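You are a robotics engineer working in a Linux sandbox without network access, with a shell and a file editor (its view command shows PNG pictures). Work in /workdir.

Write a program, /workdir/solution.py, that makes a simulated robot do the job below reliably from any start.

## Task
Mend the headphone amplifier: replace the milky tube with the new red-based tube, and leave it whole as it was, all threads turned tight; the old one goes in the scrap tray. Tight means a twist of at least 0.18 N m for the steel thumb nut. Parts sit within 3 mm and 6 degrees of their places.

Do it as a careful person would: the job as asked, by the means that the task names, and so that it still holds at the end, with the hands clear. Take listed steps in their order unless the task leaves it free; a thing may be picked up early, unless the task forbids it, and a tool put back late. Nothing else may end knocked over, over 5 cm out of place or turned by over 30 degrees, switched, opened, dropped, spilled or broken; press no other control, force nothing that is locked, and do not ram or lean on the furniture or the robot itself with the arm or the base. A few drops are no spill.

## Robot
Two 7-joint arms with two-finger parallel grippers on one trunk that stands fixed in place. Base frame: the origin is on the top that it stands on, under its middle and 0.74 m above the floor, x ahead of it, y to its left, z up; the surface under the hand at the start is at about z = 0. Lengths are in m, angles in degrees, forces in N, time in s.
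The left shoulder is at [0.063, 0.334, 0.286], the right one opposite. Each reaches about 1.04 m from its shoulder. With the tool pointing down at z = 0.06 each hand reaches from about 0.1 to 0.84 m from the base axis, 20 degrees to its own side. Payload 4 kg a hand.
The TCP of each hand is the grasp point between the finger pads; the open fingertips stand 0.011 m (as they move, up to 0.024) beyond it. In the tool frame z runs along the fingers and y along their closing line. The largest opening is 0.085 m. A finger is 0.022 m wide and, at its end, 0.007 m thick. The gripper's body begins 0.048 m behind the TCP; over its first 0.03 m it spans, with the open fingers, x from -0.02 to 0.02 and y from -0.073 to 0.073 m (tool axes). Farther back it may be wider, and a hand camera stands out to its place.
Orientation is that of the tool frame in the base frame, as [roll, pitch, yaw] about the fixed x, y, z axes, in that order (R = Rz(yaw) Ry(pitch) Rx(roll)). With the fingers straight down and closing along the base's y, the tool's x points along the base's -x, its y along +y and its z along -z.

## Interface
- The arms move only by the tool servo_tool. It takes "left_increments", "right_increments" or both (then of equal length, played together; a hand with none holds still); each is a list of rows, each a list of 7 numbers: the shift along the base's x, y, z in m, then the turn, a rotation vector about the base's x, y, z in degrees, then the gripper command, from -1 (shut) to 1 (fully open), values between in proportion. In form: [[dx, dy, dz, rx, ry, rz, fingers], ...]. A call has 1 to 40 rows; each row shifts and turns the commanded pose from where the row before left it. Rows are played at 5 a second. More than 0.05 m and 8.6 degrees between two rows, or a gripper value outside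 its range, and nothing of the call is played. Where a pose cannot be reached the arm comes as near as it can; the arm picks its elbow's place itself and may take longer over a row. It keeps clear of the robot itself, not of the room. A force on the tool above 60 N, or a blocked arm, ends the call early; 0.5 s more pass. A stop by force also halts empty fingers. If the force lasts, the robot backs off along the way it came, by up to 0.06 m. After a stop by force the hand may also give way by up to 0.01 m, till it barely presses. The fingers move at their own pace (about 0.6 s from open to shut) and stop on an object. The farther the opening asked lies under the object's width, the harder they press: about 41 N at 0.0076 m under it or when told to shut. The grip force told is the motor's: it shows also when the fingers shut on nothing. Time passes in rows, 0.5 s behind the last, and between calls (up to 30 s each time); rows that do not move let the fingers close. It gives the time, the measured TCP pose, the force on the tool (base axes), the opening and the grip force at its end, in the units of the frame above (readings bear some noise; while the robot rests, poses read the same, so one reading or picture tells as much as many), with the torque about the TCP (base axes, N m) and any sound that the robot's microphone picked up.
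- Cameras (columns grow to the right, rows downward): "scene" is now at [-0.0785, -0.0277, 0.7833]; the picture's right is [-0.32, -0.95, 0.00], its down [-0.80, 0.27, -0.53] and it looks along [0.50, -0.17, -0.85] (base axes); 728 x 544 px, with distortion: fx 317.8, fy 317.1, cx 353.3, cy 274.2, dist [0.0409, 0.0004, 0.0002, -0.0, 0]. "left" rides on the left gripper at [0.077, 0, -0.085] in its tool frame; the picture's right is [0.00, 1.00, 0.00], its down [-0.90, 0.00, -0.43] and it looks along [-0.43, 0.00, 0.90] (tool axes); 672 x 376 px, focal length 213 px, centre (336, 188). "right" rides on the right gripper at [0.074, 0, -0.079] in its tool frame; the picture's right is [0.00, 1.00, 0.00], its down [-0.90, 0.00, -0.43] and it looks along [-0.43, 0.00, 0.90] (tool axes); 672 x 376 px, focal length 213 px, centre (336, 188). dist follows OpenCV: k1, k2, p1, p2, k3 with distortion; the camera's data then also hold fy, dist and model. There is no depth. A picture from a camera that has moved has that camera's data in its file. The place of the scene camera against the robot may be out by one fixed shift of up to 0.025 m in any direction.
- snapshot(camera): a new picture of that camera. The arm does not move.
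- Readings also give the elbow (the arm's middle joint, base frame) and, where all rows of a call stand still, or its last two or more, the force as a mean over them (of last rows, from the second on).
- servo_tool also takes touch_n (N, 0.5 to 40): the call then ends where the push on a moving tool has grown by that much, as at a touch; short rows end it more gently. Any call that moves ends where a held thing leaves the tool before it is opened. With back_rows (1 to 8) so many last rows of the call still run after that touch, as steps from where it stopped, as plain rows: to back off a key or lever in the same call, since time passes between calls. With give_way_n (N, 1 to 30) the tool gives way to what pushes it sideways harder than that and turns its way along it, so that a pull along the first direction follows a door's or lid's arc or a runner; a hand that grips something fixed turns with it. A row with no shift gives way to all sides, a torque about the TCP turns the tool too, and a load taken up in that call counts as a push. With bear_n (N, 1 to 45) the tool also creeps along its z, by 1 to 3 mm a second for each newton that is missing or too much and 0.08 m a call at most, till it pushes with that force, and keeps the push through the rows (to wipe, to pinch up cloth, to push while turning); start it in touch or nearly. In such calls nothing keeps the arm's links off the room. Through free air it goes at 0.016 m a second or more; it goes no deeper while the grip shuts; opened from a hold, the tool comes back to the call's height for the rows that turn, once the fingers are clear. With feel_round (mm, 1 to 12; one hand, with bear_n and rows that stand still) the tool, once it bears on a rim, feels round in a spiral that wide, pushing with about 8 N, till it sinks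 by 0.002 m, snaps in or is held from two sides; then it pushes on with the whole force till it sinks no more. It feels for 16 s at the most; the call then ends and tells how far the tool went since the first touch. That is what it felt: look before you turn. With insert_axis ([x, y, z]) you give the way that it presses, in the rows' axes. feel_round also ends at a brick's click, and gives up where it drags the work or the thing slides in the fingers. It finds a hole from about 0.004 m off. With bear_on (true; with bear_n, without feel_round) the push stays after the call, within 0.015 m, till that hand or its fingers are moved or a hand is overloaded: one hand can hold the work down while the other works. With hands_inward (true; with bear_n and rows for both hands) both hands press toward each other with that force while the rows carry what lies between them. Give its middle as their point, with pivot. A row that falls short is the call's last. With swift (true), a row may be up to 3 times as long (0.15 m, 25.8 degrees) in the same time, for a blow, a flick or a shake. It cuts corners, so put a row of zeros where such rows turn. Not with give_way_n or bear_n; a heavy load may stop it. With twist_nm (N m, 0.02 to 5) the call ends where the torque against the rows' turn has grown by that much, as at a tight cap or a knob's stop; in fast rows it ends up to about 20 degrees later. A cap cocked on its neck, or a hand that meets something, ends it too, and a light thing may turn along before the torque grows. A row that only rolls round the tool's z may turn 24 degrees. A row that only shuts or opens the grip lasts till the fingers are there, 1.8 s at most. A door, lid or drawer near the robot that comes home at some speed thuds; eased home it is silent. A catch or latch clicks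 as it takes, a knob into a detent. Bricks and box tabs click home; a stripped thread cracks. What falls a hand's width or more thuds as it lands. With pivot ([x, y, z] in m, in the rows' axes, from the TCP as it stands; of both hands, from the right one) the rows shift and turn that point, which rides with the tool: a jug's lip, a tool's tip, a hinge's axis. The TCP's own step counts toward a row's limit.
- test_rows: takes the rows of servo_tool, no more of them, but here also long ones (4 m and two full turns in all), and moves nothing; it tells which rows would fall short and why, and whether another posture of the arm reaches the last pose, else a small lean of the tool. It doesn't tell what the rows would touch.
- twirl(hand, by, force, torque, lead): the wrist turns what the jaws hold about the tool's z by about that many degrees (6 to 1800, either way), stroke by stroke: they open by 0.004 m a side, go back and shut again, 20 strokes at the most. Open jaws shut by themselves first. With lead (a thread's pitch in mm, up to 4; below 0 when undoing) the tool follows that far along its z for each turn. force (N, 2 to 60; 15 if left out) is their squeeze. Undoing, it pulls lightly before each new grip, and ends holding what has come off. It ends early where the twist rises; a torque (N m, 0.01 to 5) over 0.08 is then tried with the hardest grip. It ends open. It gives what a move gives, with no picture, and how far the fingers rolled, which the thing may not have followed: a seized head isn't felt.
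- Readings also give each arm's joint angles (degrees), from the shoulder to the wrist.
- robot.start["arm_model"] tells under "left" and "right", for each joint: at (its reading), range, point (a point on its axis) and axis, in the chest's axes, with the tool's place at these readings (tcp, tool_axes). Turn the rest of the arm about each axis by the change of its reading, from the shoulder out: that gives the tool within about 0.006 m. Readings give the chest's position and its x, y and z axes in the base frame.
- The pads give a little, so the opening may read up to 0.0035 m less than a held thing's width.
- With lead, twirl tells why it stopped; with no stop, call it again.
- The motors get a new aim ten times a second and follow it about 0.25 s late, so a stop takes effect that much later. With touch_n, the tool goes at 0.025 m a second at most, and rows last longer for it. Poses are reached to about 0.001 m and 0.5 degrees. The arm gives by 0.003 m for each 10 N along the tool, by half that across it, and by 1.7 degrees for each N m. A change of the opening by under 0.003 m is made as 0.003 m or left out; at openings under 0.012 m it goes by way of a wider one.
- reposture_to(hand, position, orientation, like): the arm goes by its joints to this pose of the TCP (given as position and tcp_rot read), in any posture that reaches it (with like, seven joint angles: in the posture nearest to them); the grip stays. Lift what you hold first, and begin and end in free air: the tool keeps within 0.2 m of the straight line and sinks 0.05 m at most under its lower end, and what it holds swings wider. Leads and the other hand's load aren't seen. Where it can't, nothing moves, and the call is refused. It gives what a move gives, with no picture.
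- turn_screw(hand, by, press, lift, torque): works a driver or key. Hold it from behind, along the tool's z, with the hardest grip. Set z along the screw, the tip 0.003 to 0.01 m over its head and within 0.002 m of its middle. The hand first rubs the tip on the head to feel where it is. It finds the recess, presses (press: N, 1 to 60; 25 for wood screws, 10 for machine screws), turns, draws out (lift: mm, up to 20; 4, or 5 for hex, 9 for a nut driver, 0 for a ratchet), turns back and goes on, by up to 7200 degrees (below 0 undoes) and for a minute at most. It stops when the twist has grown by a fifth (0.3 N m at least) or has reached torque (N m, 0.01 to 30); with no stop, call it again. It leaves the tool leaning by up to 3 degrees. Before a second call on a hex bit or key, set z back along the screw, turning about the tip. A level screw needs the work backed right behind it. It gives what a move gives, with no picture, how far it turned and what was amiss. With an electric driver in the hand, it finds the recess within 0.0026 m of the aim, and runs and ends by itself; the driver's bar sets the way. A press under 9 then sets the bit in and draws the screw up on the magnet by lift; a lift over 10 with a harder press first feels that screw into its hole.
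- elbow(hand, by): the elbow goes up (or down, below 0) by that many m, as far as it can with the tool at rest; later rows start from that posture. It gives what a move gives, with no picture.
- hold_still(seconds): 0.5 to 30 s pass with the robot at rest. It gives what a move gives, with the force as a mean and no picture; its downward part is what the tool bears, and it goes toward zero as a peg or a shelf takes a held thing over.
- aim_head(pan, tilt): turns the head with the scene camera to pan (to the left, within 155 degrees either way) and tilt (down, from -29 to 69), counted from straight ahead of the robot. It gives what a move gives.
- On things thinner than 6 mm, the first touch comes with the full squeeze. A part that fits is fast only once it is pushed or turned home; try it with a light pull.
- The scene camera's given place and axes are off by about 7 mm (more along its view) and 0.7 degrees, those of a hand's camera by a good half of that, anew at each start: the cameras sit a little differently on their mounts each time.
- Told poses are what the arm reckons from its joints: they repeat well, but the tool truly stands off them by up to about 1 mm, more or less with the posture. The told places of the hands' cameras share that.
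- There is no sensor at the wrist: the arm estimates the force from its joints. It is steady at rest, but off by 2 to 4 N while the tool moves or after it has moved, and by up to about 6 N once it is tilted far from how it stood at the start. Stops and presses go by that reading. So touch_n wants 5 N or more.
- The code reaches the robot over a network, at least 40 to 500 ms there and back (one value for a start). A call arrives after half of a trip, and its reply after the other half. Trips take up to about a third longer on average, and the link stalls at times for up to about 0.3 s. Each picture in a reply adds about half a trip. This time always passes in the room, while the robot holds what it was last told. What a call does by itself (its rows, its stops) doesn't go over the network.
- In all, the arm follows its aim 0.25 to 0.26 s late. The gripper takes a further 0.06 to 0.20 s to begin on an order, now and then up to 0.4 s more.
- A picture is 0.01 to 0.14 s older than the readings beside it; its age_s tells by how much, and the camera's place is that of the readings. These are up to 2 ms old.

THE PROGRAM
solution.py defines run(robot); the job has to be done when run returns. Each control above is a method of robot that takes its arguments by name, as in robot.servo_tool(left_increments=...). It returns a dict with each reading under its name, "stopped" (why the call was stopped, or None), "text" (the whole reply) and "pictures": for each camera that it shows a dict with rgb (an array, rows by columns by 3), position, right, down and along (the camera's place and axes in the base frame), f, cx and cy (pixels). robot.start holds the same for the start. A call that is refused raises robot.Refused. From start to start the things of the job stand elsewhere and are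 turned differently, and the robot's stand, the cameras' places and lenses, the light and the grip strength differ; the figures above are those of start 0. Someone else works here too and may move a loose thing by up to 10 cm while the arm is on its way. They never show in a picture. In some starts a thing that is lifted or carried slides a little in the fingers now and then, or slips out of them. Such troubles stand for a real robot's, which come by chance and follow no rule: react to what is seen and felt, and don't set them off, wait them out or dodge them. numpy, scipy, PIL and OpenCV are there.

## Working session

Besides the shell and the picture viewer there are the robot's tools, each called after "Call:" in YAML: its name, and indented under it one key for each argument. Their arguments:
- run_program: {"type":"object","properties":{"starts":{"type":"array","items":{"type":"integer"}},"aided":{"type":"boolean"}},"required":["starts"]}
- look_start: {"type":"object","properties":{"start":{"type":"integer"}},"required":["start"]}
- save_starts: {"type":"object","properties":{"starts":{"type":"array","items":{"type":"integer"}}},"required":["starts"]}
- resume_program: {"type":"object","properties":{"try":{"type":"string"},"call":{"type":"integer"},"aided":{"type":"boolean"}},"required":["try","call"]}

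Start 0 reads:
time_s: 0.0
left_position: [0.5432, -0.0041, 0.3331]
left_tcp_rot: [-179.9, 0.0, -180.0]
left_ft_force: [0.0, 0.0, 0.0]
left_ft_torque: [0.0, 0.0, 0.0]
left_grip_width: 0.0852
left_finger_force: 0.1
left_joint angles: [34.3, 40.9, -0.6, 42.0, 0.4, 97.1, 145.3]
left_elbow: [0.291, 0.1793, 0.6039]
right_position: [0.415, -0.4705, 0.3638]
right_tcp_rot: [180.0, 0.1, -180.0]
right_ft_force: [0.0, 0.0, 0.0]
right_ft_torque: [0.0, 0.0, 0.0]
right_grip_width: 0.0852
right_finger_force: 0.0
right_joint angles: [26.6, 13.5, 62.5, 87.2, -12.0, 86.5, -144.1]
right_elbow: [0.1569, -0.2909, 0.6941]
chest position: [-0.0001, 0.0, 0.2859]
chest axes: [[1.0, 0.0, 0.0], [0.0, 1.0, 0.0], [0.0, 0.0, 1.0]]
head pan, tilt: [-18.8, 58.2]
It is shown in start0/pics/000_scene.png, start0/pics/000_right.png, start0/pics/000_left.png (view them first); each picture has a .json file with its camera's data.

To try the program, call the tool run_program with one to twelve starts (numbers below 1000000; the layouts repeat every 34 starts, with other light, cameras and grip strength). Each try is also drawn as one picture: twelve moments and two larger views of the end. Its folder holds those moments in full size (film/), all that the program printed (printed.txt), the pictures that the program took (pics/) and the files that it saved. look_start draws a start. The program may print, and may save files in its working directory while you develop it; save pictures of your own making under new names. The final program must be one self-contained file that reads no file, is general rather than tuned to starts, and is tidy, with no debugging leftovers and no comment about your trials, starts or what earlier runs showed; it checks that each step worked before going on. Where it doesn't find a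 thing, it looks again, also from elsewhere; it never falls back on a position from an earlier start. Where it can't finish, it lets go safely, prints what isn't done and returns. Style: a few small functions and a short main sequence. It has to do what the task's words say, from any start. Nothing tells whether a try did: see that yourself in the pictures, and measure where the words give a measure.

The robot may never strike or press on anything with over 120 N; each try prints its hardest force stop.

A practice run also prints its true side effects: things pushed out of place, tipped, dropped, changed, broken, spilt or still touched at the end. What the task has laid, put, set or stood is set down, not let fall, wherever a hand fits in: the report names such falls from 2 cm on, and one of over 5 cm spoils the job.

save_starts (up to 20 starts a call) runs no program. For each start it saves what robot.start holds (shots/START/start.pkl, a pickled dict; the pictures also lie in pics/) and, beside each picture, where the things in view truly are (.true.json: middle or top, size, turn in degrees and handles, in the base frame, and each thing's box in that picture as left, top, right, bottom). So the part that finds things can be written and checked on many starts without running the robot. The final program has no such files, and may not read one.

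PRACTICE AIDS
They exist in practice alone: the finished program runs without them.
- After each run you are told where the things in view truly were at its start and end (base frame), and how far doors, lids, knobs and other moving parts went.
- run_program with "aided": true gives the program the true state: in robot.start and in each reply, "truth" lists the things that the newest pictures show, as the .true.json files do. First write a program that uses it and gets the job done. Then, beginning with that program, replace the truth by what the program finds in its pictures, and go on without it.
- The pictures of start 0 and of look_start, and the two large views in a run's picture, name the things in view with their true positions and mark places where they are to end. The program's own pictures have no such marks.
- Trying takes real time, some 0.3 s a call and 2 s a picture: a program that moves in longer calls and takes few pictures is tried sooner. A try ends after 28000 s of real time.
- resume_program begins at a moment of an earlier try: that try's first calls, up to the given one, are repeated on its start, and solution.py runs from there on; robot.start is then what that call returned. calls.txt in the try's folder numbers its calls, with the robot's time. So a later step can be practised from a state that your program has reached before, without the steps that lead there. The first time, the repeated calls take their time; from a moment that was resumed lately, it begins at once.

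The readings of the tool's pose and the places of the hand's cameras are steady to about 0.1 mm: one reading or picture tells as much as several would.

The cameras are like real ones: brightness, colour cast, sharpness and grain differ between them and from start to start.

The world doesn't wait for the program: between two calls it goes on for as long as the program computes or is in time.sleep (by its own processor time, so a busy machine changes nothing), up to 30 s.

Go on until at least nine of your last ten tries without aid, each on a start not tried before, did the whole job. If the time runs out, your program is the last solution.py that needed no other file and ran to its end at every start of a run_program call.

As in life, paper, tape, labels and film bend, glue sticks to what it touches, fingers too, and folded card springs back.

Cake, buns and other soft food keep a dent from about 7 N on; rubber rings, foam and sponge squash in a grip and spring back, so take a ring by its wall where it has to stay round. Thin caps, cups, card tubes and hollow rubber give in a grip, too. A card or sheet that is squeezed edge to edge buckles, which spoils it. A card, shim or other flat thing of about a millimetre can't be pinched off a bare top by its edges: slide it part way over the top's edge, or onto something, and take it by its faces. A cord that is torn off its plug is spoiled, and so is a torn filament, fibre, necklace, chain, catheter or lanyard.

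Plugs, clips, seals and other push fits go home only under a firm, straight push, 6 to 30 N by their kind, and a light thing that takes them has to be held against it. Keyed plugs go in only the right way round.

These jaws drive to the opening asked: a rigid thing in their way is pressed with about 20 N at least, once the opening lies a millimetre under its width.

```bash
cd /workdir; ls -laR . | head -50; for f in start0/pics/*.json; do echo $f; cat $f; echo; done; nproc; free -g; python3 -c "import cv2, scipy, numpy; print(cv2.__version__, scipy.__version__, numpy.__version__)"
```

```text
.:
total 16
drwxr-xr-x  4 agent agent 4096 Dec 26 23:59 .
drwxr-xr-x 22 root  root  4096 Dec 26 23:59 ..
drwxr-xr-x  2 agent agent 4096 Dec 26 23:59 pics
drwxr-xr-x  3 agent agent 4096 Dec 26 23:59 start0

./pics:
total 8
drwxr-xr-x 2 agent agent 4096 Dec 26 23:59 .
drwxr-xr-x 4 agent agent 4096 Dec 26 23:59 ..

./start0:
total 12
drwxr-xr-x 3 agent agent 4096 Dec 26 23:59 .
drwxr-xr-x 4 agent agent 4096 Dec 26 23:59 ..
drwxr-xr-x 2 agent agent 4096 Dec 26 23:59 pics

./start0/pics:
total 1384
drwxr-xr-x 2 agent agent   4096 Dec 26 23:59 .
drwxr-xr-x 3 agent agent   4096 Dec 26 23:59 ..
-rw-r--r-- 1 agent agent    196 Jan  1  1970 000_left.json
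-rw-r--r-- 1 agent agent 417020 Jan  1  1970 000_left.png
-rw-r--r-- 1 agent agent    197 Jan  1  1970 000_right.json
-rw-r--r-- 1 agent agent 407149 Jan  1  1970 000_right.png
-rw-r--r-- 1 agent agent    274 Jan  1  1970 000_scene.json
-rw-r--r-- 1 agent agent 566429 Jan  1  1970 000_scene.png
start0/pics/000_left.json
{"position": [0.4666, -0.0043, 0.4175], "right": [0.0005, 1.0, 0.0008], "down": [0.9029, -0.0008, 0.4299], "along": [0.4299, 0.0005, -0.9029], "f": 213.2, "cx": 336.0, "cy": 188.0, "age_s": 0.107}
start0/pics/000_right.json
{"position": [0.3404, -0.4704, 0.4436], "right": [-0.0002, 1.0, 0.0008], "down": [0.9025, -0.0001, 0.4305], "along": [0.4305, 0.0008, -0.9025], "f": 213.2, "cx": 336.0, "cy": 188.0, "age_s": 0.083}
start0/pics/000_scene.json
{"position": [-0.0785, -0.0277, 0.7833], "right": [-0.3221, -0.9467, 0.0], "down": [-0.8047, 0.2737, -0.5268], "along": [0.4987, -0.1697, -0.85], "f": 317.8, "cx": 353.3, "cy": 274.2, "fy": 317.1, "dist": [0.0409, 0.0004, 0.0002, -0.0, 0], "model": "radial", "age_s": 0.095}
2
               total        used        free      shared  buff/cache   available
Mem:               3           0           3           0           0           3
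Swap:              0           0           0
4.12.0 1.16.1 2.3.5
```

View /workdir/start0/pics/000_scene.png

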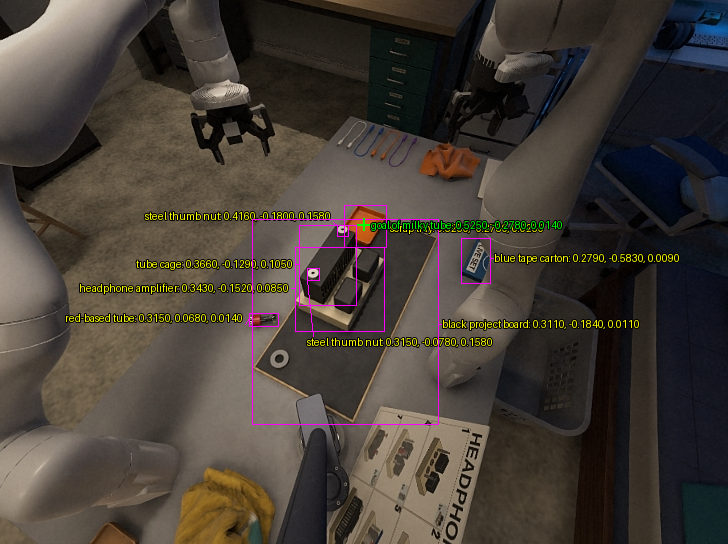

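View /workdir/start0/pics/000_right.png

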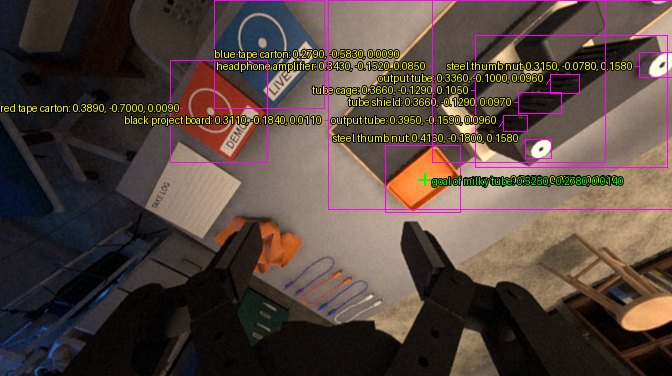

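View /workdir/start0/pics/000_left.png

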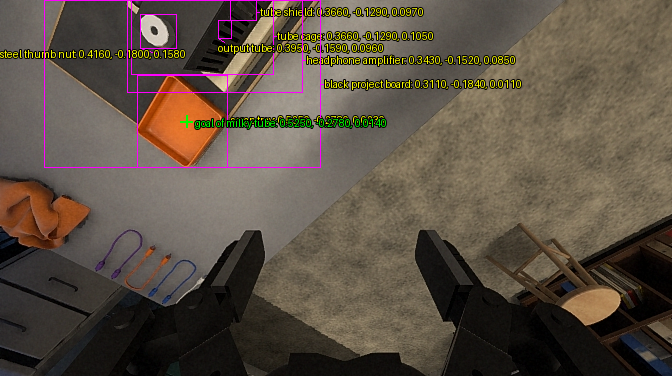

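Call:
save_starts:
  starts: [0,1,2,3,4,5,6,7,8,9,10,11,12,13,14,15,16,17,18,19]

```text
shots/0: start.pkl, pics/000_scene.true.json, pics/000_right.true.json, pics/000_left.true.json
shots/1: start.pkl, pics/000_scene.true.json, pics/000_right.true.json, pics/000_left.true.json
shots/2: start.pkl, pics/000_scene.true.json, pics/000_right.true.json, pics/000_left.true.json
shots/3: start.pkl, pics/000_scene.true.json, pics/000_right.true.json, pics/000_left.true.json
shots/4: start.pkl, pics/000_scene.true.json, pics/000_right.true.json, pics/000_left.true.json
shots/5: start.pkl, pics/000_scene.true.json, pics/000_right.true.json, pics/000_left.true.json
shots/6: start.pkl, pics/000_scene.true.json, pics/000_right.true.json, pics/000_left.true.json
shots/7: start.pkl, pics/000_scene.true.json, pics/000_right.true.json, pics/000_left.true.json
shots/8: start.pkl, pics/000_scene.true.json, pics/000_right.true.json, pics/000_left.true.json
shots/9: start.pkl, pics/000_scene.true.json, pics/000_right.true.json, pics/000_left.true.json
shots/10: start.pkl, pics/000_scene.true.json, pics/000_right.true.json, pics/000_left.true.json
shots/11: start.pkl, pics/000_scene.true.json, pics/000_right.true.json, pics/000_left.true.json
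shots/12: start.pkl, pics/000_scene.true.json, pics/000_right.true.json, pics/000_left.true.json
shots/13: start.pkl, pics/000_scene.true.json, pics/000_right.true.json, pics/000_left.true.json
shots/14: start.pkl, pics/000_scene.true.json, pics/000_right.true.json, pics/000_left.true.json
shots/15: start.pkl, pics/000_scene.true.json, pics/000_right.true.json, pics/000_left.true.json
shots/16: start.pkl, pics/000_scene.true.json, pics/000_right.true.json, pics/000_left.true.json
shots/17: start.pkl, pics/000_scene.true.json, pics/000_right.true.json, pics/000_left.true.json
shots/18: start.pkl, pics/000_scene.true.json, pics/000_right.true.json, pics/000_left.true.json
shots/19: start.pkl, pics/000_scene.true.json, pics/000_right.true.json, pics/000_left.true.json
```

```bash
cd /workdir; ls shots/0 shots/0/pics; for c in scene right left; do cat shots/0/pics/000_$c.true.json; echo; done; python3 -c "
import pickle
d=pickle.load(open('shots/0/start.pkl','rb'))
for k,v in d.items():
    if k=='pictures': print({c:list(p.keys()) for c,p in v.items()})
    else: print(k, v)
"
```

```text
shots/0:
pics
start.pkl

shots/0/pics:
000_left.json
000_left.png
000_left.true.json
000_right.json
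000_right.png
000_right.true.json
000_scene.json
000_scene.png
000_scene.true.json
{"time_s": 0.0, "things": [{"name": "tube shield", "centre": [0.366, -0.129, 0.097], "size": [0.038, 0.038, 0.076], "yaw": 135.0, "tilt": 0, "foot_top_z": [0.059, 0.135]}, {"name": "tube cage", "centre": [0.366, -0.129, 0.105], "size": [0.178, 0.056, 0.092], "yaw": 135.0, "tilt": 0, "foot_top_z": [0.059, 0.151], "box": [299, 225, 356, 305]}, {"name": "output tube", "centre": [0.395, -0.159, 0.096], "size": [0.029, 0.029, 0.071], "yaw": 135.0, "tilt": 0, "foot_top_z": [0.06, 0.131]}, {"name": "output tube", "centre": [0.336, -0.1, 0.096], "size": [0.029, 0.029, 0.071], "yaw": 135.0, "tilt": 0, "foot_top_z": [0.06, 0.131]}, {"name": "red-based tube", "centre": [0.315, 0.068, 0.014], "size": [0.029, 0.029, 0.071], "yaw": -23.0, "tilt": 92, "foot_top_z": [-0.004, 0.032], "box": [249, 313, 278, 326]}, {"name": "steel thumb nut", "centre": [0.416, -0.18, 0.158], "size": [0.026, 0.026, 0.015], "yaw": 135.0, "tilt": 0, "foot_top_z": [0.151, 0.166], "box": [337, 225, 348, 236]}, {"name": "steel thumb nut", "centre": [0.315, -0.078, 0.158], "size": [0.026, 0.026, 0.015], "yaw": 135.0, "tilt": 0, "foot_top_z": [0.151, 0.166], "box": [307, 268, 319, 280]}, {"name": "scrap", "top": [0.525, -0.278, 0.014], "size": [0.124, 0.094], "yaw": 135.0}, {"name": "headphone amplifier", "centre": [0.343, -0.152, 0.085], "size": [0.22, 0.15, 0.149], "yaw": 135.0, "tilt": 0, "foot_top_z": [0.01, 0.159], "box": [295, 247, 384, 331]}, {"name": "blue tape carton", "centre": [0.279, -0.583, 0.009], "size": [0.135, 0.135, 0.018], "yaw": 132.0, "tilt": 0, "foot_top_z": [0.0, 0.018], "box": [461, 238, 490, 283]}, {"name": "scrap tray", "centre": [0.525, -0.278, 0.023], "size": [0.13, 0.1, 0.025], "yaw": 135.0, "tilt": 0, "foot_top_z":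 [0.01, 0.035], "box": [344, 205, 386, 247]}, {"name": "red tape carton", "centre": [0.389, -0.7, 0.009], "size": [0.135, 0.135, 0.018], "yaw": 139.0, "tilt": 0, "foot_top_z": [0.0, 0.018]}, {"name": "black project board", "centre": [0.311, -0.184, 0.011], "size": [0.58, 0.27, 0.022], "yaw": 135.0, "tilt": 0, "foot_top_z": [0.0, 0.022], "box": [252, 219, 438, 424]}]}
{"time_s": 0.0, "things": [{"name": "tube shield", "centre": [0.366, -0.129, 0.097], "size": [0.038, 0.038, 0.076], "yaw": 135.0, "tilt": 0, "foot_top_z": [0.059, 0.135], "box": [518, 92, 561, 113]}, {"name": "tube cage", "centre": [0.366, -0.129, 0.105], "size": [0.178, 0.056, 0.092], "yaw": 135.0, "tilt": 0, "foot_top_z": [0.059, 0.151], "box": [475, 35, 667, 167]}, {"name": "output tube", "centre": [0.395, -0.159, 0.096], "size": [0.029, 0.029, 0.071], "yaw": 135.0, "tilt": 0, "foot_top_z": [0.06, 0.131], "box": [503, 115, 528, 131]}, {"name": "output tube", "centre": [0.336, -0.1, 0.096], "size": [0.029, 0.029, 0.071], "yaw": 135.0, "tilt": 0, "foot_top_z": [0.06, 0.131], "box": [550, 74, 579, 93]}, {"name": "red-based tube", "centre": [0.315, 0.068, 0.014], "size": [0.029, 0.029, 0.071], "yaw": -23.0, "tilt": 92, "foot_top_z": [-0.004, 0.032]}, {"name": "steel thumb nut", "centre": [0.416, -0.18, 0.158], "size": [0.026, 0.026, 0.015], "yaw": 135.0, "tilt": 0, "foot_top_z": [0.151, 0.166], "box": [525, 139, 551, 158]}, {"name": "steel thumb nut", "centre": [0.315, -0.078, 0.158], "size": [0.026, 0.026, 0.015], "yaw": 135.0, "tilt": 0, "foot_top_z": [0.151, 0.166], "box": [639, 52, 672, 77]}, {"name": "scrap", "top": [0.525, -0.278, 0.014], "size": [0.124, 0.094], "yaw": 135.0}, {"name": "headphone amplifier", "centre": [0.343, -0.152, 0.085], "size": [0.22, 0.15, 0.149], "yaw": 135.0, "tilt": 0, "foot_top_z":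 [0.01, 0.159], "box": [432, 0, 605, 162]}, {"name": "blue tape carton", "centre": [0.279, -0.583, 0.009], "size": [0.135, 0.135, 0.018], "yaw": 132.0, "tilt": 0, "foot_top_z": [0.0, 0.018], "box": [214, 0, 324, 108]}, {"name": "scrap tray", "centre": [0.525, -0.278, 0.023], "size": [0.13, 0.1, 0.025], "yaw": 135.0, "tilt": 0, "foot_top_z": [0.01, 0.035], "box": [385, 145, 460, 212]}, {"name": "red tape carton", "centre": [0.389, -0.7, 0.009], "size": [0.135, 0.135, 0.018], "yaw": 139.0, "tilt": 0, "foot_top_z": [0.0, 0.018], "box": [170, 60, 267, 162]}, {"name": "black project board", "centre": [0.311, -0.184, 0.011], "size": [0.58, 0.27, 0.022], "yaw": 135.0, "tilt": 0, "foot_top_z": [0.0, 0.022], "box": [328, 0, 672, 209]}]}
{"time_s": 0.0, "things": [{"name": "tube shield", "centre": [0.366, -0.129, 0.097], "size": [0.038, 0.038, 0.076], "yaw": 135.0, "tilt": 0, "foot_top_z": [0.059, 0.135], "box": [230, 0, 256, 20]}, {"name": "tube cage", "centre": [0.366, -0.129, 0.105], "size": [0.178, 0.056, 0.092], "yaw": 135.0, "tilt": 0, "foot_top_z": [0.059, 0.151], "box": [131, 0, 273, 74]}, {"name": "output tube", "centre": [0.395, -0.159, 0.096], "size": [0.029, 0.029, 0.071], "yaw": 135.0, "tilt": 0, "foot_top_z": [0.06, 0.131], "box": [218, 20, 231, 38]}, {"name": "output tube", "centre": [0.336, -0.1, 0.096], "size": [0.029, 0.029, 0.071], "yaw": 135.0, "tilt": 0, "foot_top_z": [0.06, 0.131]}, {"name": "red-based tube", "centre": [0.315, 0.068, 0.014], "size": [0.029, 0.029, 0.071], "yaw": -23.0, "tilt": 92, "foot_top_z": [-0.004, 0.032]}, {"name": "steel thumb nut", "centre": [0.416, -0.18, 0.158], "size": [0.026, 0.026, 0.015], "yaw": 135.0, "tilt": 0, "foot_top_z": [0.151, 0.166], "box": [140, 14, 176, 48]}, {"name": "steel thumb nut", "centre": [0.315, -0.078, 0.158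], "size": [0.026, 0.026, 0.015], "yaw": 135.0, "tilt": 0, "foot_top_z": [0.151, 0.166]}, {"name": "scrap", "top": [0.525, -0.278, 0.014], "size": [0.124, 0.094], "yaw": 135.0}, {"name": "headphone amplifier", "centre": [0.343, -0.152, 0.085], "size": [0.22, 0.15, 0.149], "yaw": 135.0, "tilt": 0, "foot_top_z": [0.01, 0.159], "box": [127, 0, 302, 92]}, {"name": "blue tape carton", "centre": [0.279, -0.583, 0.009], "size": [0.135, 0.135, 0.018], "yaw": 132.0, "tilt": 0, "foot_top_z": [0.0, 0.018]}, {"name": "scrap tray", "centre": [0.525, -0.278, 0.023], "size": [0.13, 0.1, 0.025], "yaw": 135.0, "tilt": 0, "foot_top_z": [0.01, 0.035], "box": [137, 75, 227, 167]}, {"name": "red tape carton", "centre": [0.389, -0.7, 0.009], "size": [0.135, 0.135, 0.018], "yaw": 139.0, "tilt": 0, "foot_top_z": [0.0, 0.018]}, {"name": "black project board", "centre": [0.311, -0.184, 0.011], "size": [0.58, 0.27, 0.022], "yaw": 135.0, "tilt": 0, "foot_top_z": [0.0, 0.022], "box": [44, 0, 320, 167]}]}
stopped None
text time_s: 0.0
left_position: [0.5432, -0.0041, 0.3331]
left_tcp_rot: [-179.9, 0.0, -180.0]
left_ft_force: [0.0, 0.0, 0.0]
left_ft_torque: [0.0, 0.0, 0.0]
left_grip_width: 0.0852
left_finger_force: 0.1
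left_joint angles: [34.3, 40.9, -0.6, 42.0, 0.4, 97.1, 145.3]
left_elbow: [0.291, 0.1793, 0.6039]
right_position: [0.415, -0.4705, 0.3638]
right_tcp_rot: [180.0, 0.1, -180.0]
right_ft_force: [0.0, 0.0, 0.0]
right_ft_torque: [0.0, 0.0, 0.0]
right_grip_width: 0.0852
right_finger_force: 0.0
right_joint angles: [26.6, 13.5, 62.5, 87.2, -12.0, 86.5, -144.1]
right_elbow: [0.1569, -0.2909, 0.6941]
chest position: [-0.0001, 0.0, 0.2859]
chest axes: [[1.0, 0.0, 0.0], [0.0, 1.0, 0.0], [0.0, 0.0, 1.0]]
head pan, tilt: [-18.8, 58.2]
time_s 0.0
left_position [0.5432, -0.0041, 0.3331]
left_tcp_rot [-179.9, 0.0, -180.0]
left_ft_force [0.0, 0.0, 0.0]
left_ft_torque [0.0, 0.0, 0.0]
left_grip_width 0.0852
left_finger_force 0.1
left_joint angles [34.3, 40.9, -0.6, 42.0, 0.4, 97.1, 145.3]
left_elbow [0.291, 0.1793, 0.6039]
right_position [0.415, -0.4705, 0.3638]
right_tcp_rot [180.0, 0.1, -180.0]
right_ft_force [0.0, 0.0, 0.0]
right_ft_torque [0.0, 0.0, 0.0]
right_grip_width 0.0852
right_finger_force 0.0
right_joint angles [26.6, 13.5, 62.5, 87.2, -12.0, 86.5, -144.1]
right_elbow [0.1569, -0.2909, 0.6941]
chest position [-0.0001, 0.0, 0.2859]
chest axes [[1.0, 0.0, 0.0], [0.0, 1.0, 0.0], [0.0, 0.0, 1.0]]
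head pan, tilt [-18.8, 58.2]
{'scene': ['position', 'right', 'down', 'along', 'f', 'cx', 'cy', 'fy', 'dist', 'model', 'age_s', 'rgb'], 'right': ['position', 'right', 'down', 'along', 'f', 'cx', 'cy', 'age_s', 'rgb'], 'left': ['position', 'right', 'down', 'along', 'f', 'cx', 'cy', 'age_s', 'rgb']}
arm_model {'left': {'at': [34.31, 40.93, -0.62, 41.96, 0.37, 97.07, 145.31], 'range': [[-175.0, 175.0], [-126.0, 126.0], [-175.0, 175.0], [2.0, 145.0], [-175.0, 175.0], [-117.0, 117.0], [-175.0, 175.0]], 'point': [[0.06, 0.33, -0.1283], [0.063, 0.3344, 0.0], [0.1805, 0.262, 0.159], [0.2907, 0.1791, 0.318], [0.4571, 0.056, 0.3438], [0.5434, -0.004, 0.3569], [0.5433, -0.0043, 0.1894]], 'axis': [[0.0, 0.0, -1.0], [0.5636, 0.826, 0.0], [0.5412, -0.3693, 0.7555], [0.5703, 0.8214, -0.0071], [0.8156, -0.5653, 0.1237], [0.5697, 0.8219, -0.0006], [0.0002, -0.0009, -1.0]], 'slides': [False, False, False, False, False, False, False], 'tcp': [0.5433, -0.0044, 0.0474], 'tool_axes': [[-1.0, 0.0006, -0.0002], [0.0006, 1.0, -0.0009], [0.0002, -0.0009, -1.0]]}, 'right': {'at': [26.61, 13.52, 62.48, 87.21, -11.99, 86.46, -144.06], 'range': [[-175.0, 175.0], [-126.0, 126.0], [-175.0, 175.0], [2.0, 145.0], [-175.0, 175.0], [-117.0, 117.0], [-175.0, 175.0]], 'point': [[0.06, -0.33, -0.1283], [0.0624, -0.3348, 0.0], [0.1092, -0.3185, 0.2046], [0.1568, -0.2913, 0.4078], [0.3288, -0.4084, 0.3939], [0.4146, -0.4703, 0.3875], [0.4148, -0.4703, 0.22]], 'axis': [[0.0, 0.0, 1.0], [-0.448, 0.8941, 0.0], [-0.209, -0.1047, -0.9723], [0.564, 0.7994, -0.2073], [-0.8082, 0.5859, 0.0605], [0.5869, 0.8096, 0.0], [-0.001, 0.0008, 1.0]], 'slides': [False, False, False, False, False, False, False], 'tcp': [0.415, -0.4704, 0.078], 'tool_axes': [[-1.0, 0.0, -0.001], [0.0, 1.0, -0.0008], [0.001, -0.0008, -1.0]]}}
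```

Call:
save_starts:
  starts: [20,21,22,23,24,25,26,27,28,29,30,31,32,33]

```text
shots/20: start.pkl, pics/000_scene.true.json, pics/000_right.true.json, pics/000_left.true.json
shots/21: start.pkl, pics/000_scene.true.json, pics/000_right.true.json, pics/000_left.true.json
shots/22: start.pkl, pics/000_scene.true.json, pics/000_right.true.json, pics/000_left.true.json
shots/23: start.pkl, pics/000_scene.true.json, pics/000_right.true.json, pics/000_left.true.json
shots/24: start.pkl, pics/000_scene.true.json, pics/000_right.true.json, pics/000_left.true.json
shots/25: start.pkl, pics/000_scene.true.json, pics/000_right.true.json, pics/000_left.true.json
shots/26: start.pkl, pics/000_scene.true.json, pics/000_right.true.json, pics/000_left.true.json
shots/27: start.pkl, pics/000_scene.true.json, pics/000_right.true.json, pics/000_left.true.json
shots/28: start.pkl, pics/000_scene.true.json, pics/000_right.true.json, pics/000_left.true.json
shots/29: start.pkl, pics/000_scene.true.json, pics/000_right.true.json, pics/000_left.true.json
shots/30: start.pkl, pics/000_scene.true.json, pics/000_right.true.json, pics/000_left.true.json
shots/31: start.pkl, pics/000_scene.true.json, pics/000_right.true.json, pics/000_left.true.json
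shots/32: start.pkl, pics/000_scene.true.json, pics/000_right.true.json, pics/000_left.true.json
shots/33: start.pkl, pics/000_scene.true.json, pics/000_right.true.json, pics/000_left.true.json
```

```bash
cd /workdir; mkdir -p tools view; cat > tools/summ.py <<'E'
import json,pickle,sys,glob,os
for s in sorted(int(x) for x in os.listdir('shots')):
    T={}
    seen=set()
    things=[]
    for c in ['scene','right','left']:
        for t in json.load(open(f'shots/{s}/pics/000_{c}.true.json'))['things']:
            k=(t['name'],tuple(t.get('centre',t.get('top'))))
            if k in seen: continue
            seen.add(k); things.append(t)
    d=pickle.load(open(f'shots/{s}/start.pkl','rb'))
    print('==',s,d['left_position'],d['right_position'],d['head pan, tilt'],d['chest position'])
    for t in things:
        print('    ',t['name'],t.get('centre',t.get('top')),t['size'],t['yaw'],t.get('tilt'))
E
python3 tools/summ.py | head -150
```

```text
== 0 [0.5432, -0.0041, 0.3331] [0.415, -0.4705, 0.3638] [-18.8, 58.2] [-0.0001, 0.0, 0.2859]
     tube shield [0.366, -0.129, 0.097] [0.038, 0.038, 0.076] 135.0 0
     tube cage [0.366, -0.129, 0.105] [0.178, 0.056, 0.092] 135.0 0
     output tube [0.395, -0.159, 0.096] [0.029, 0.029, 0.071] 135.0 0
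     output tube [0.336, -0.1, 0.096] [0.029, 0.029, 0.071] 135.0 0
     red-based tube [0.315, 0.068, 0.014] [0.029, 0.029, 0.071] -23.0 92
     steel thumb nut [0.416, -0.18, 0.158] [0.026, 0.026, 0.015] 135.0 0
     steel thumb nut [0.315, -0.078, 0.158] [0.026, 0.026, 0.015] 135.0 0
     scrap [0.525, -0.278, 0.014] [0.124, 0.094] 135.0 None
     headphone amplifier [0.343, -0.152, 0.085] [0.22, 0.15, 0.149] 135.0 0
     blue tape carton [0.279, -0.583, 0.009] [0.135, 0.135, 0.018] 132.0 0
     scrap tray [0.525, -0.278, 0.023] [0.13, 0.1, 0.025] 135.0 0
     red tape carton [0.389, -0.7, 0.009] [0.135, 0.135, 0.018] 139.0 0
     black project board [0.311, -0.184, 0.011] [0.58, 0.27, 0.022] 135.0 0
== 1 [0.5431, -0.0152, 0.3323] [0.425, -0.4018, 0.4089] [-22.4, 68.8] [-0.0001, -0.0001, 0.2856]
     tube shield [0.183, -0.1, 0.097] [0.038, 0.038, 0.076] -90.0 0
     tube cage [0.183, -0.1, 0.105] [0.178, 0.056, 0.092] -90.0 0
     red-based tube [0.197, -0.302, 0.024] [0.029, 0.029, 0.071] 46.0 92
     steel thumb nut [0.183, -0.028, 0.158] [0.026, 0.026, 0.015] -90.0 0
     steel thumb nut [0.183, -0.172, 0.158] [0.026, 0.026, 0.015] -90.0 0
     scrap [0.175, 0.118, 0.014] [0.124, 0.094] -90.0 None
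     blue tape carton [0.565, 0.16, 0.009] [0.135, 0.135, 0.018] -93.0 0
     amp leaflet [0.539, -0.575, 0.133] [0.42, 0.193, 0.265] -88.0 0
     headphone amplifier [0.215, -0.1, 0.085] [0.22, 0.15, 0.149] -90.0 0
     black project board [0.26, -0.1, 0.011] [0.58, 0.27, 0.022] -90.0 0
== 2 [0.3107, 0.3387, 0.4224] [0.3725, 0.0523, 0.337] [23.1, 60.9] [0.0001, -0.0001, 0.2858]
     tube shield [0.233, 0.25, 0.097] [0.038, 0.038, 0.076] -90.0 0
     tube cage [0.233, 0.25, 0.105] [0.178, 0.056, 0.092] -90.0 0
     red-based tube [0.139, -0.001, 0.014] [0.029, 0.029, 0.071] -43.0 92
     steel thumb nut [0.233, 0.322, 0.158] [0.026, 0.026, 0.015] -90.0 0
     steel thumb nut [0.233, 0.178, 0.158] [0.026, 0.026, 0.015] -90.0 0
     scrap [0.225, 0.468, 0.014] [0.124, 0.094] -90.0 None
     headphone amplifier [0.265, 0.25, 0.085] [0.22, 0.15, 0.149] -90.0 0
     black project board [0.31, 0.25, 0.011] [0.58, 0.27, 0.022] -90.0 0
     amp leaflet [0.582, -0.185, 0.133] [0.42, 0.193, 0.265] -89.0 0
     scrap tray [0.225, 0.468, 0.023] [0.13, 0.1, 0.025] -90.0 0
== 3 [0.5417, 0.0429, 0.3318] [0.3808, -0.3875, 0.343] [5.1, 66.1] [0.0, 0.0001, 0.2859]
     tube shield [0.183, -0.1, 0.097] [0.038, 0.038, 0.076] -90.0 0
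     tube cage [0.183, -0.1, 0.105] [0.178, 0.056, 0.092] -90.0 0
     red-based tube [0.087, -0.117, 0.014] [0.029, 0.029, 0.071] 140.0 92
     steel thumb nut [0.183, -0.028, 0.158] [0.026, 0.026, 0.015] -90.0 0
     steel thumb nut [0.183, -0.172, 0.158] [0.026, 0.026, 0.015] -90.0 0
     scrap [0.175, 0.118, 0.014] [0.124, 0.094] -90.0 None
     amp leaflet [0.518, -0.476, 0.133] [0.42, 0.193, 0.265] -92.0 0
     blue tape carton [0.565, 0.16, 0.009] [0.135, 0.135, 0.018] -93.0 0
     red tape carton [0.57, 0.32, 0.009] [0.135, 0.135, 0.018] -86.0 0Traceback (most recent call last):
  File "/workdir/tools/summ.py", line 14, in <module>
    print('    ',t['name'],t.get('centre',t.get('top')),t['size'],t['yaw'],t.get('tilt'))
                                                        ~^^^^^^^^
KeyError: 'size'
```

```bash
cd /workdir; cat > tools/summ.py <<'E'
import json,pickle,sys,glob,os
import numpy as np
for s in sorted(int(x) for x in os.listdir('shots')):
    seen=set()
    things=[]
    for c in ['scene','right','left']:
        for t in json.load(open(f'shots/{s}/pics/000_{c}.true.json'))['things']:
            k=(t['name'],str(t.get('centre',t.get('top'))))
            if k in seen: continue
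            seen.add(k); things.append(t)
    d=pickle.load(open(f'shots/{s}/start.pkl','rb'))
    g=lambda n:[t for t in things if t['name']==n]
    cg=g('tube cage')[0]; c=np.array(cg['centre'][:2]); a=np.radians(cg['yaw']); R=np.array([[np.cos(a),np.sin(a)],[-np.sin(a),np.cos(a)]])
    loc=lambda t:np.round(R@(np.array(t.get('centre',t.get('top'))[:2])-c),3).tolist()
    o=f"{s} cage {cg['centre']} {cg['yaw']} "
    for n in ['red-based tube']:
        for t in g(n): o+=f"| tube {t['centre']} {t['yaw']} loc {loc(t)} "
    for n in ['scrap','headphone amplifier','black project board']:
        for t in g(n): o+=f"| {n[:5]} {loc(t)} {t['yaw']-cg['yaw']:.0f}"
    print(o)
    for t in things:
        if 'size' not in t: print('      ',t)
    names=set(t['name'] for t in things)-{'tube shield','tube cage','red-based tube','steel thumb nut','scrap','headphone amplifier','black project board','scrap tray','output tube','blue tape carton','red tape carton'}
    print('     ',[(t['name'],loc(t)) for t in things if t['name'] in names and 'size' in t])
E
python3 tools/summ.py
```

```text
0 cage [0.366, -0.129, 0.105] 135.0 | tube [0.315, 0.068, 0.014] -23.0 loc [0.175, -0.103] | scrap [-0.218, -0.007] 0| headp [-0.0, 0.033] 0| black [-0.0, 0.078] 0
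      []
1 cage [0.183, -0.1, 0.105] -90.0 | tube [0.197, -0.302, 0.024] 46.0 loc [0.202, 0.014] | scrap [-0.218, -0.008] 0| headp [0.0, 0.032] 0| black [0.0, 0.077] 0
      [('amp leaflet', [0.475, 0.356])]
2 cage [0.233, 0.25, 0.105] -90.0 | tube [0.139, -0.001, 0.014] -43.0 loc [0.251, -0.094] | scrap [-0.218, -0.008] 0| headp [0.0, 0.032] 0| black [0.0, 0.077] 0
      [('amp leaflet', [0.435, 0.349])]
3 cage [0.183, -0.1, 0.105] -90.0 | tube [0.087, -0.117, 0.014] 140.0 loc [0.017, -0.096] | scrap [-0.218, -0.008] 0| headp [0.0, 0.032] 0
       {'name': 'yellow band t-shirt', 'centre': [0.273, -0.665, 0.035], 'corners': [[0.295, -0.575, 0.012], [0.164, -0.596, 0.003], [0.283, -0.778, 0.01], [0.381, -0.724, 0.004]], 'top_z': 0.129, 'own_corners': [[0.193, -0.659, 0.002], [0.272, -0.639, 0.001], [0.291, -0.763, 0.001], [0.213, -0.592, 0.003]], 'lies_open': 0.18, 'neck': [0.366, -0.717, 0.002], 'box': [623, 254, 731, 351]}
      [('amp leaflet', [0.376, 0.335])]
4 cage [0.366, -0.129, 0.105] 135.0 | tube [0.326, 0.056, 0.014] 32.0 loc [0.159, -0.103] | scrap [-0.218, -0.007] 0| headp [-0.0, 0.033] 0| black [-0.0, 0.078] 0
      []
5 cage [0.183, -0.1, 0.105] -90.0 | scrap [-0.218, -0.008] 0| headp [0.0, 0.032] 0| black [0.0, 0.077] 0
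       {'name': 'yellow band t-shirt', 'centre': [0.273, -0.665, 0.035], 'corners': [[0.295, -0.575, 0.012], [0.164, -0.596, 0.003], [0.283, -0.778, 0.01], [0.381, -0.724, 0.004]], 'top_z': 0.129, 'own_corners': [[0.193, -0.659, 0.002], [0.272, -0.639, 0.001], [0.291, -0.763, 0.001], [0.213, -0.592, 0.003]], 'lies_open': 0.18, 'neck': [0.366, -0.717, 0.002], 'box': [458, 160, 531, 246]}
      [('amp leaflet', [0.44, 0.355])]
6 cage [0.183, -0.1, 0.105] -90.0 | tube [0.153, -0.272, 0.024] -12.0 loc [0.172, -0.03] | scrap [-0.218, -0.008] 0| headp [0.0, 0.032] 0
      [('amp leaflet', [0.4, 0.337])]
7 cage [0.366, -0.129, 0.105] 135.0 | tube [0.325, 0.055, 0.014] -40.0 loc [0.159, -0.101] | scrap [-0.218, -0.007] 0| headp [-0.0, 0.033] 0| black [-0.0, 0.078] 0
      []
8 cage [0.366, -0.129, 0.105] 135.0 | tube [0.3, 0.051, 0.018] -2.0 loc [0.174, -0.081] | scrap [-0.218, -0.007] 0| headp [-0.0, 0.033] 0| black [-0.0, 0.078] 0
      []
9 cage [0.183, -0.1, 0.105] -90.0 | tube [0.122, -0.243, 0.021] 140.0 loc [0.143, -0.061] | scrap [-0.218, -0.008] 0| headp [0.0, 0.032] 0| black [0.0, 0.077] 0
      [('amp leaflet', [0.457, 0.351])]
10 cage [0.233, 0.25, 0.105] -90.0 | tube [0.074, -0.073, 0.014] -141.0 loc [0.323, -0.159] | scrap [-0.218, -0.008] 0| headp [0.0, 0.032] 0| black [0.0, 0.077] 0
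       {'name': 'orange cloth', 'centre': [0.36, 0.884, 0.018], 'corners': [[0.404, 1.013, -0.001], [0.307, 0.951, 0.015], [0.29, 0.798, 0.002], [0.457, 0.848, 0.001]], 'top_z': 0.055, 'own_corners': [[0.347, 0.892, 0.001], [0.29, 0.798, 0.002], [0.383, 0.879, 0.003], [0.404, 1.013, -0.001]], 'lies_open': 0.29, 'box': [129, 53, 141, 72]}
      [('amp leaflet', [0.4, 0.36])]
11 cage [0.183, -0.1, 0.105] -90.0 | tube [0.216, -0.37, 0.024] -70.0 loc [0.27, 0.033] | scrap [-0.218, -0.008] 0| headp [0.0, 0.032] 0
      [('amp leaflet', [0.391, 0.347])]
12 cage [0.183, -0.1, 0.105] -90.0 | tube [0.191, -0.301, 0.024] -2.0 loc [0.201, 0.008] | scrap [-0.218, -0.008] 0| headp [0.0, 0.032] 0
       {'name': 'yellow band t-shirt', 'centre': [0.273, -0.665, 0.035], 'corners': [[0.295, -0.575, 0.012], [0.164, -0.596, 0.003], [0.283, -0.778, 0.01], [0.381, -0.724, 0.004]], 'top_z': 0.129, 'own_corners': [[0.193, -0.659, 0.002], [0.272, -0.639, 0.001], [0.291, -0.763, 0.001], [0.213, -0.592, 0.003]], 'lies_open': 0.18, 'neck': [0.366, -0.717, 0.002], 'box': [461, 175, 525, 220]}
      [('amp leaflet', [0.387, 0.347])]
13 cage [0.366, -0.129, 0.105] 135.0 | tube [0.28, 0.097, 0.014] -97.0 loc [0.221, -0.099] | scrap [-0.218, -0.007] 0| headp [-0.0, 0.033] 0| black [-0.0, 0.078] 0
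      []
14 cage [0.183, -0.1, 0.105] -90.0 | tube [0.072, -0.226, 0.014] -111.0 loc [0.126, -0.111] | scrap [-0.218, -0.008] 0| headp [0.0, 0.032] 0| black [0.0, 0.077] 0
      [('amp leaflet', [0.465, 0.349])]
15 cage [0.233, 0.25, 0.105] -90.0 | tube [0.205, 0.041, 0.024] 134.0 loc [0.209, -0.028] | scrap [-0.218, -0.008] 0| headp [0.0, 0.032] 0| black [0.0, 0.077] 0
      [('amp leaflet', [0.293, 0.333])]
16 cage [0.183, -0.1, 0.105] -90.0 | tube [0.169, -0.298, 0.024] 6.0 loc [0.198, -0.014] | scrap [-0.218, -0.008] 0| headp [0.0, 0.032] 0| black [0.0, 0.077] 0
      [('amp leaflet', [0.476, 0.342])]
17 cage [0.183, -0.1, 0.105] -90.0 | tube [0.042, -0.167, 0.014] -23.0 loc [0.067, -0.141] | scrap [-0.218, -0.008] 0| headp [0.0, 0.032] 0| black [0.0, 0.077] 0
      [('amp leaflet', [0.383, 0.346])]
18 cage [0.183, -0.1, 0.105] -90.0 | tube [0.129, -0.488, 0.014] -117.0 loc [0.388, -0.054] | scrap [-0.218, -0.008] 0| headp [0.0, 0.032] 0| black [0.0, 0.077] 0
      [('amp leaflet', [0.466, 0.336])]
19 cage [0.366, -0.129, 0.105] 135.0 | tube [0.303, 0.068, 0.014] 12.0 loc [0.184, -0.095] | scrap [-0.218, -0.007] 0| headp [-0.0, 0.033] 0| black [-0.0, 0.078] 0
      []
20 cage [0.366, -0.129, 0.105] 135.0 | tube [0.24, 0.038, 0.024] 144.0 loc [0.207, -0.029] | scrap [-0.218, -0.007] 0| headp [-0.0, 0.033] 0| black [-0.0, 0.078] 0
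      []
21 cage [0.233, 0.25, 0.105] -90.0 | tube [0.14, 0.017, 0.014] 91.0 loc [0.233, -0.093] | headp [0.0, 0.032] 0| black [0.0, 0.077] 0
      [('amp leaflet', [0.361, 0.345])]
22 cage [0.183, -0.1, 0.105] -90.0 | tube [0.081, -0.186, 0.014] 83.0 loc [0.086, -0.102] | scrap [-0.218, -0.008] 0
       {'name': 'yellow band t-shirt', 'centre': [0.273, -0.665, 0.035], 'corners': [[0.295, -0.575, 0.012], [0.164, -0.596, 0.003], [0.283, -0.778, 0.01], [0.381, -0.724, 0.004]], 'top_z': 0.129, 'own_corners': [[0.193, -0.659, 0.002], [0.272, -0.639, 0.001], [0.291, -0.763, 0.001], [0.213, -0.592, 0.003]], 'lies_open': 0.18, 'neck': [0.366, -0.717, 0.002], 'box': [498, 197, 567, 234]}
      [('amp leaflet', [0.33, 0.346])]
23 cage [0.183, -0.1, 0.105] -90.0 | tube [0.234, -0.263, 0.024] 13.0 loc [0.163, 0.051] | scrap [-0.218, -0.008] 0| headp [0.0, 0.032] 0| black [0.0, 0.077] 0
      []
24 cage [0.183, -0.1, 0.105] -90.0 | tube [0.141, -0.248, 0.024] -157.0 loc [0.148, -0.042] | scrap [-0.218, -0.008] 0| headp [0.0, 0.032] 0| black [0.0, 0.077] 0
      [('amp leaflet', [0.406, 0.326])]
25 cage [0.366, -0.129, 0.105] 135.0 | tube [0.309, 0.055, 0.014] -173.0 loc [0.17, -0.09] | scrap [-0.218, -0.007] 0| headp [-0.0, 0.033] 0| black [-0.0, 0.078] 0
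      []
26 cage [0.183, -0.1, 0.105] -90.0 | tube [0.173, -0.459, 0.014] 95.0 loc [0.359, -0.01] | scrap [-0.218, -0.008] 0| headp [0.0, 0.032] 0| black [0.0, 0.077] 0
      [('amp leaflet', [0.474, 0.344])]
27 cage [0.183, -0.1, 0.105] -90.0 | tube [0.092, -0.202, 0.014] -178.0 loc [0.102, -0.091] | scrap [-0.218, -0.008] 0| headp [0.0, 0.032] 0| black [0.0, 0.077] 0
      [('amp leaflet', [0.386, 0.336])]
28 cage [0.366, -0.129, 0.105] 135.0 | tube [0.267, 0.1, 0.014] 51.0 loc [0.232, -0.092] | scrap [-0.218, -0.007] 0| headp [-0.0, 0.033] 0| black [-0.0, 0.078] 0
      []
29 cage [0.183, -0.1, 0.105] -90.0 | tube [0.08, -0.219, 0.014] -118.0 loc [0.119, -0.103] | scrap [-0.218, -0.008] 0| headp [0.0, 0.032] 0| black [0.0, 0.077] 0
      [('amp leaflet', [0.346, 0.351])]
30 cage [0.183, -0.1, 0.105] -90.0 | tube [0.084, -0.238, 0.014] 25.0 loc [0.138, -0.099] | scrap [-0.218, -0.008] 0| headp [0.0, 0.032] 0| black [0.0, 0.077] 0
       {'name': 'yellow band t-shirt', 'centre': [0.273, -0.665, 0.035], 'corners': [[0.295, -0.575, 0.012], [0.164, -0.596, 0.003], [0.283, -0.778, 0.01], [0.381, -0.724, 0.004]], 'top_z': 0.129, 'own_corners': [[0.193, -0.659, 0.002], [0.272, -0.639, 0.001], [0.291, -0.763, 0.001], [0.213, -0.592, 0.003]], 'lies_open': 0.18, 'neck': [0.366, -0.717, 0.002], 'box': [494, 173, 523, 230]}
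      [('amp leaflet', [0.388, 0.359])]
31 cage [0.183, -0.1, 0.105] -90.0 | tube [0.191, -0.249, 0.024] 62.0 loc [0.149, 0.008] | scrap [-0.218, -0.008] 0
      [('amp leaflet', [0.381, 0.335])]
32 cage [0.183, -0.1, 0.105] -90.0 | tube [0.207, -0.248, 0.024] 170.0 loc [0.148, 0.024] | scrap [-0.218, -0.008] 0| headp [0.0, 0.032] 0| black [0.0, 0.077] 0
       {'name': 'yellow band t-shirt', 'centre': [0.273, -0.665, 0.035], 'corners': [[0.295, -0.575, 0.012], [0.164, -0.596, 0.003], [0.283, -0.778, 0.01], [0.381, -0.724, 0.004]], 'top_z': 0.129, 'own_corners': [[0.193, -0.659, 0.002], [0.272, -0.639, 0.001], [0.291, -0.763, 0.001], [0.213, -0.592, 0.003]], 'lies_open': 0.18, 'neck': [0.366, -0.717, 0.002], 'box': [540, 194, 622, 253]}
      [('amp leaflet', [0.408, 0.348])]
33 cage [0.183, -0.1, 0.105] -90.0 | tube [0.22, -0.366, 0.024] 174.0 loc [0.266, 0.037] | scrap [-0.218, -0.008] 0| headp [0.0, 0.032] 0| black [0.0, 0.077] 0
       {'name': 'yellow band t-shirt', 'centre': [0.273, -0.665, 0.035], 'corners': [[0.295, -0.575, 0.012], [0.164, -0.596, 0.003], [0.283, -0.778, 0.01], [0.381, -0.724, 0.004]], 'top_z': 0.129, 'own_corners': [[0.193, -0.659, 0.002], [0.272, -0.639, 0.001], [0.291, -0.763, 0.001], [0.213, -0.592, 0.003]], 'lies_open': 0.18, 'neck': [0.366, -0.717, 0.002], 'box': [520, 147, 607, 239]}
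      [('amp leaflet', [0.463, 0.345])]
```

```bash
cd /workdir; cat > tools/sheet.py <<'E'
import sys,cv2,numpy as np
def sheet(files,out,cols=2,scale=1.0,labels=None):
    ims=[cv2.imread(f) if isinstance(f,str) else f for f in files]
    h=max(i.shape[0] for i in ims);w=max(i.shape[1] for i in ims)
    rows=(len(ims)+cols-1)//cols
    S=np.zeros((rows*h,cols*w,3),np.uint8)
    for k,i in enumerate(ims):
        i=i.copy()
        lab=labels[k] if labels else (files[k][-28:] if isinstance(files[k],str) else str(k))
        cv2.putText(i,lab,(3,12),0,0.4,(0,255,255),1)
        S[(k//cols)*h:(k//cols)*h+i.shape[0],(k%cols)*w:(k%cols)*w+i.shape[1]]=i
    if scale!=1: S=cv2.resize(S,None,fx=scale,fy=scale,interpolation=cv2.INTER_AREA if scale<1 else cv2.INTER_CUBIC)
    cv2.imwrite(out,S)
if __name__=='__main__':
    sheet(sys.argv[4:],sys.argv[1],int(sys.argv[2]),float(sys.argv[3]))
E
python3 tools/sheet.py view/a.png 2 1 shots/{1,2,3,10}/pics/000_scene.png
```

```text
(no output)
```

View /workdir/view/a.png

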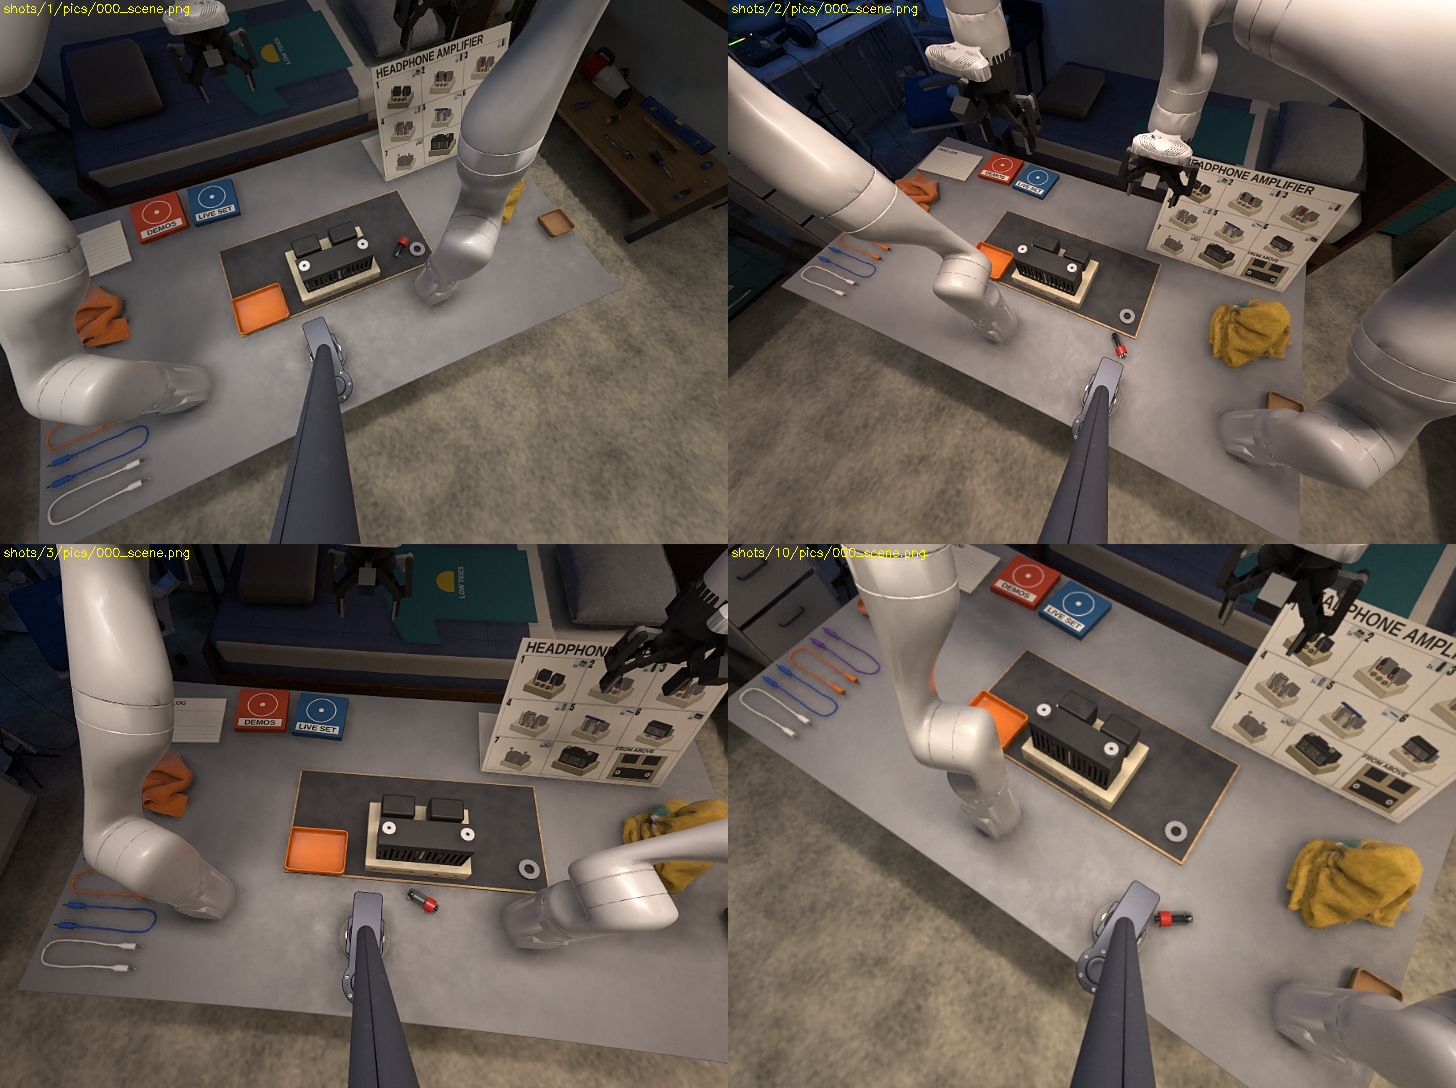

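```bash
cd /workdir; cat > tools/base.py <<'E'
import numpy as np, cv2
from scipy.spatial.transform import Rotation as Rot
def rot_of(r,h): return Rot.from_euler('xyz',r[h+'_tcp_rot'],degrees=True).as_matrix()
def down(yaw): return Rot.from_euler('z',yaw,degrees=True).as_matrix()@np.diag([-1.,1,-1])
class Arm:
    def __init__(s,robot,h):
        s.robot=robot; s.h=h; s.r=robot.start; s.g=1.0
    @property
    def p(s): return np.array(s.r[s.h+'_position'],float)
    @property
    def R(s): return rot_of(s.r,s.h)
    def rows(s,p,R,step=0.04,ang=8,g=None):
        d=np.array(p)-s.p; rv=np.degrees(Rot.from_matrix(R@s.R.T).as_rotvec())
        n=max(1,int(np.ceil(max(np.linalg.norm(d)/step,np.linalg.norm(rv)/ang))))
        return [[*(d/n),*(rv/n),s.g if g is None else g] for _ in range(n)]
    def servo(s,rows,**k):
        rows=[[float(x) for x in r] for r in rows]
        for i in range(0,len(rows),40):
            s.r=s.robot.servo_tool(**{s.h+'_increments':rows[i:i+40]},**k)
            if s.r['stopped']: print('STOP',s.r['stopped']); break
        return s.r
    def go(s,p,R=None,step=0.04,**k):
        R=s.R if R is None else R
        return s.servo(s.rows(p,R,step),**k)
    def cam_to(s,pos,look,hint):
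        """camera at pos looking at look; hint = picture's down direction"""
        a=np.array(look,float)-pos; a/=np.linalg.norm(a)
        d=np.array(hint,float); d-=a*(d@a); d/=np.linalg.norm(d)
        C=np.stack([np.cross(d,a),d,a],1)
        Ct=np.array([[0,1,0],[-0.903,0,-0.43],[-0.43,0,0.903]]).T
        R=Rot.from_matrix(C@Ct.T).as_matrix()
        return np.array(pos)-R@np.array([0.075,0,-0.082]),R
E
cat tools/base.py > solution.py; cat >> solution.py <<'E'
def run(robot):
    a=Arm(robot,'right')
    T={t['name']:t for t in robot.start['truth']['things']} if isinstance(robot.start['truth'],dict) else {t['name']:t for t in robot.start['truth']}
    print(robot.start['truth'])
    c=np.array(T['amp leaflet']['centre'])
    n=np.array([-0.85,0,0.52]); up=np.array([0.52,0,0.85])
    for dy,du,dist in [(0,0,0.26),(0.13,0.07,0.17),(0,0.07,0.17),(-0.13,0.07,0.17),(-0.13,-0.03,0.17),(0,-0.03,0.17),(0.13,-0.03,0.17)]:
        look=c+np.array([-0.02,dy,0])+up*du
        p,R=a.cam_to(look+n*dist,look+up*0.03,up)
        a.go(p,R)
        print(np.round(p,3),a.r['text'])
        robot.snapshot(camera='right')
E
```

```text
(no output)
```

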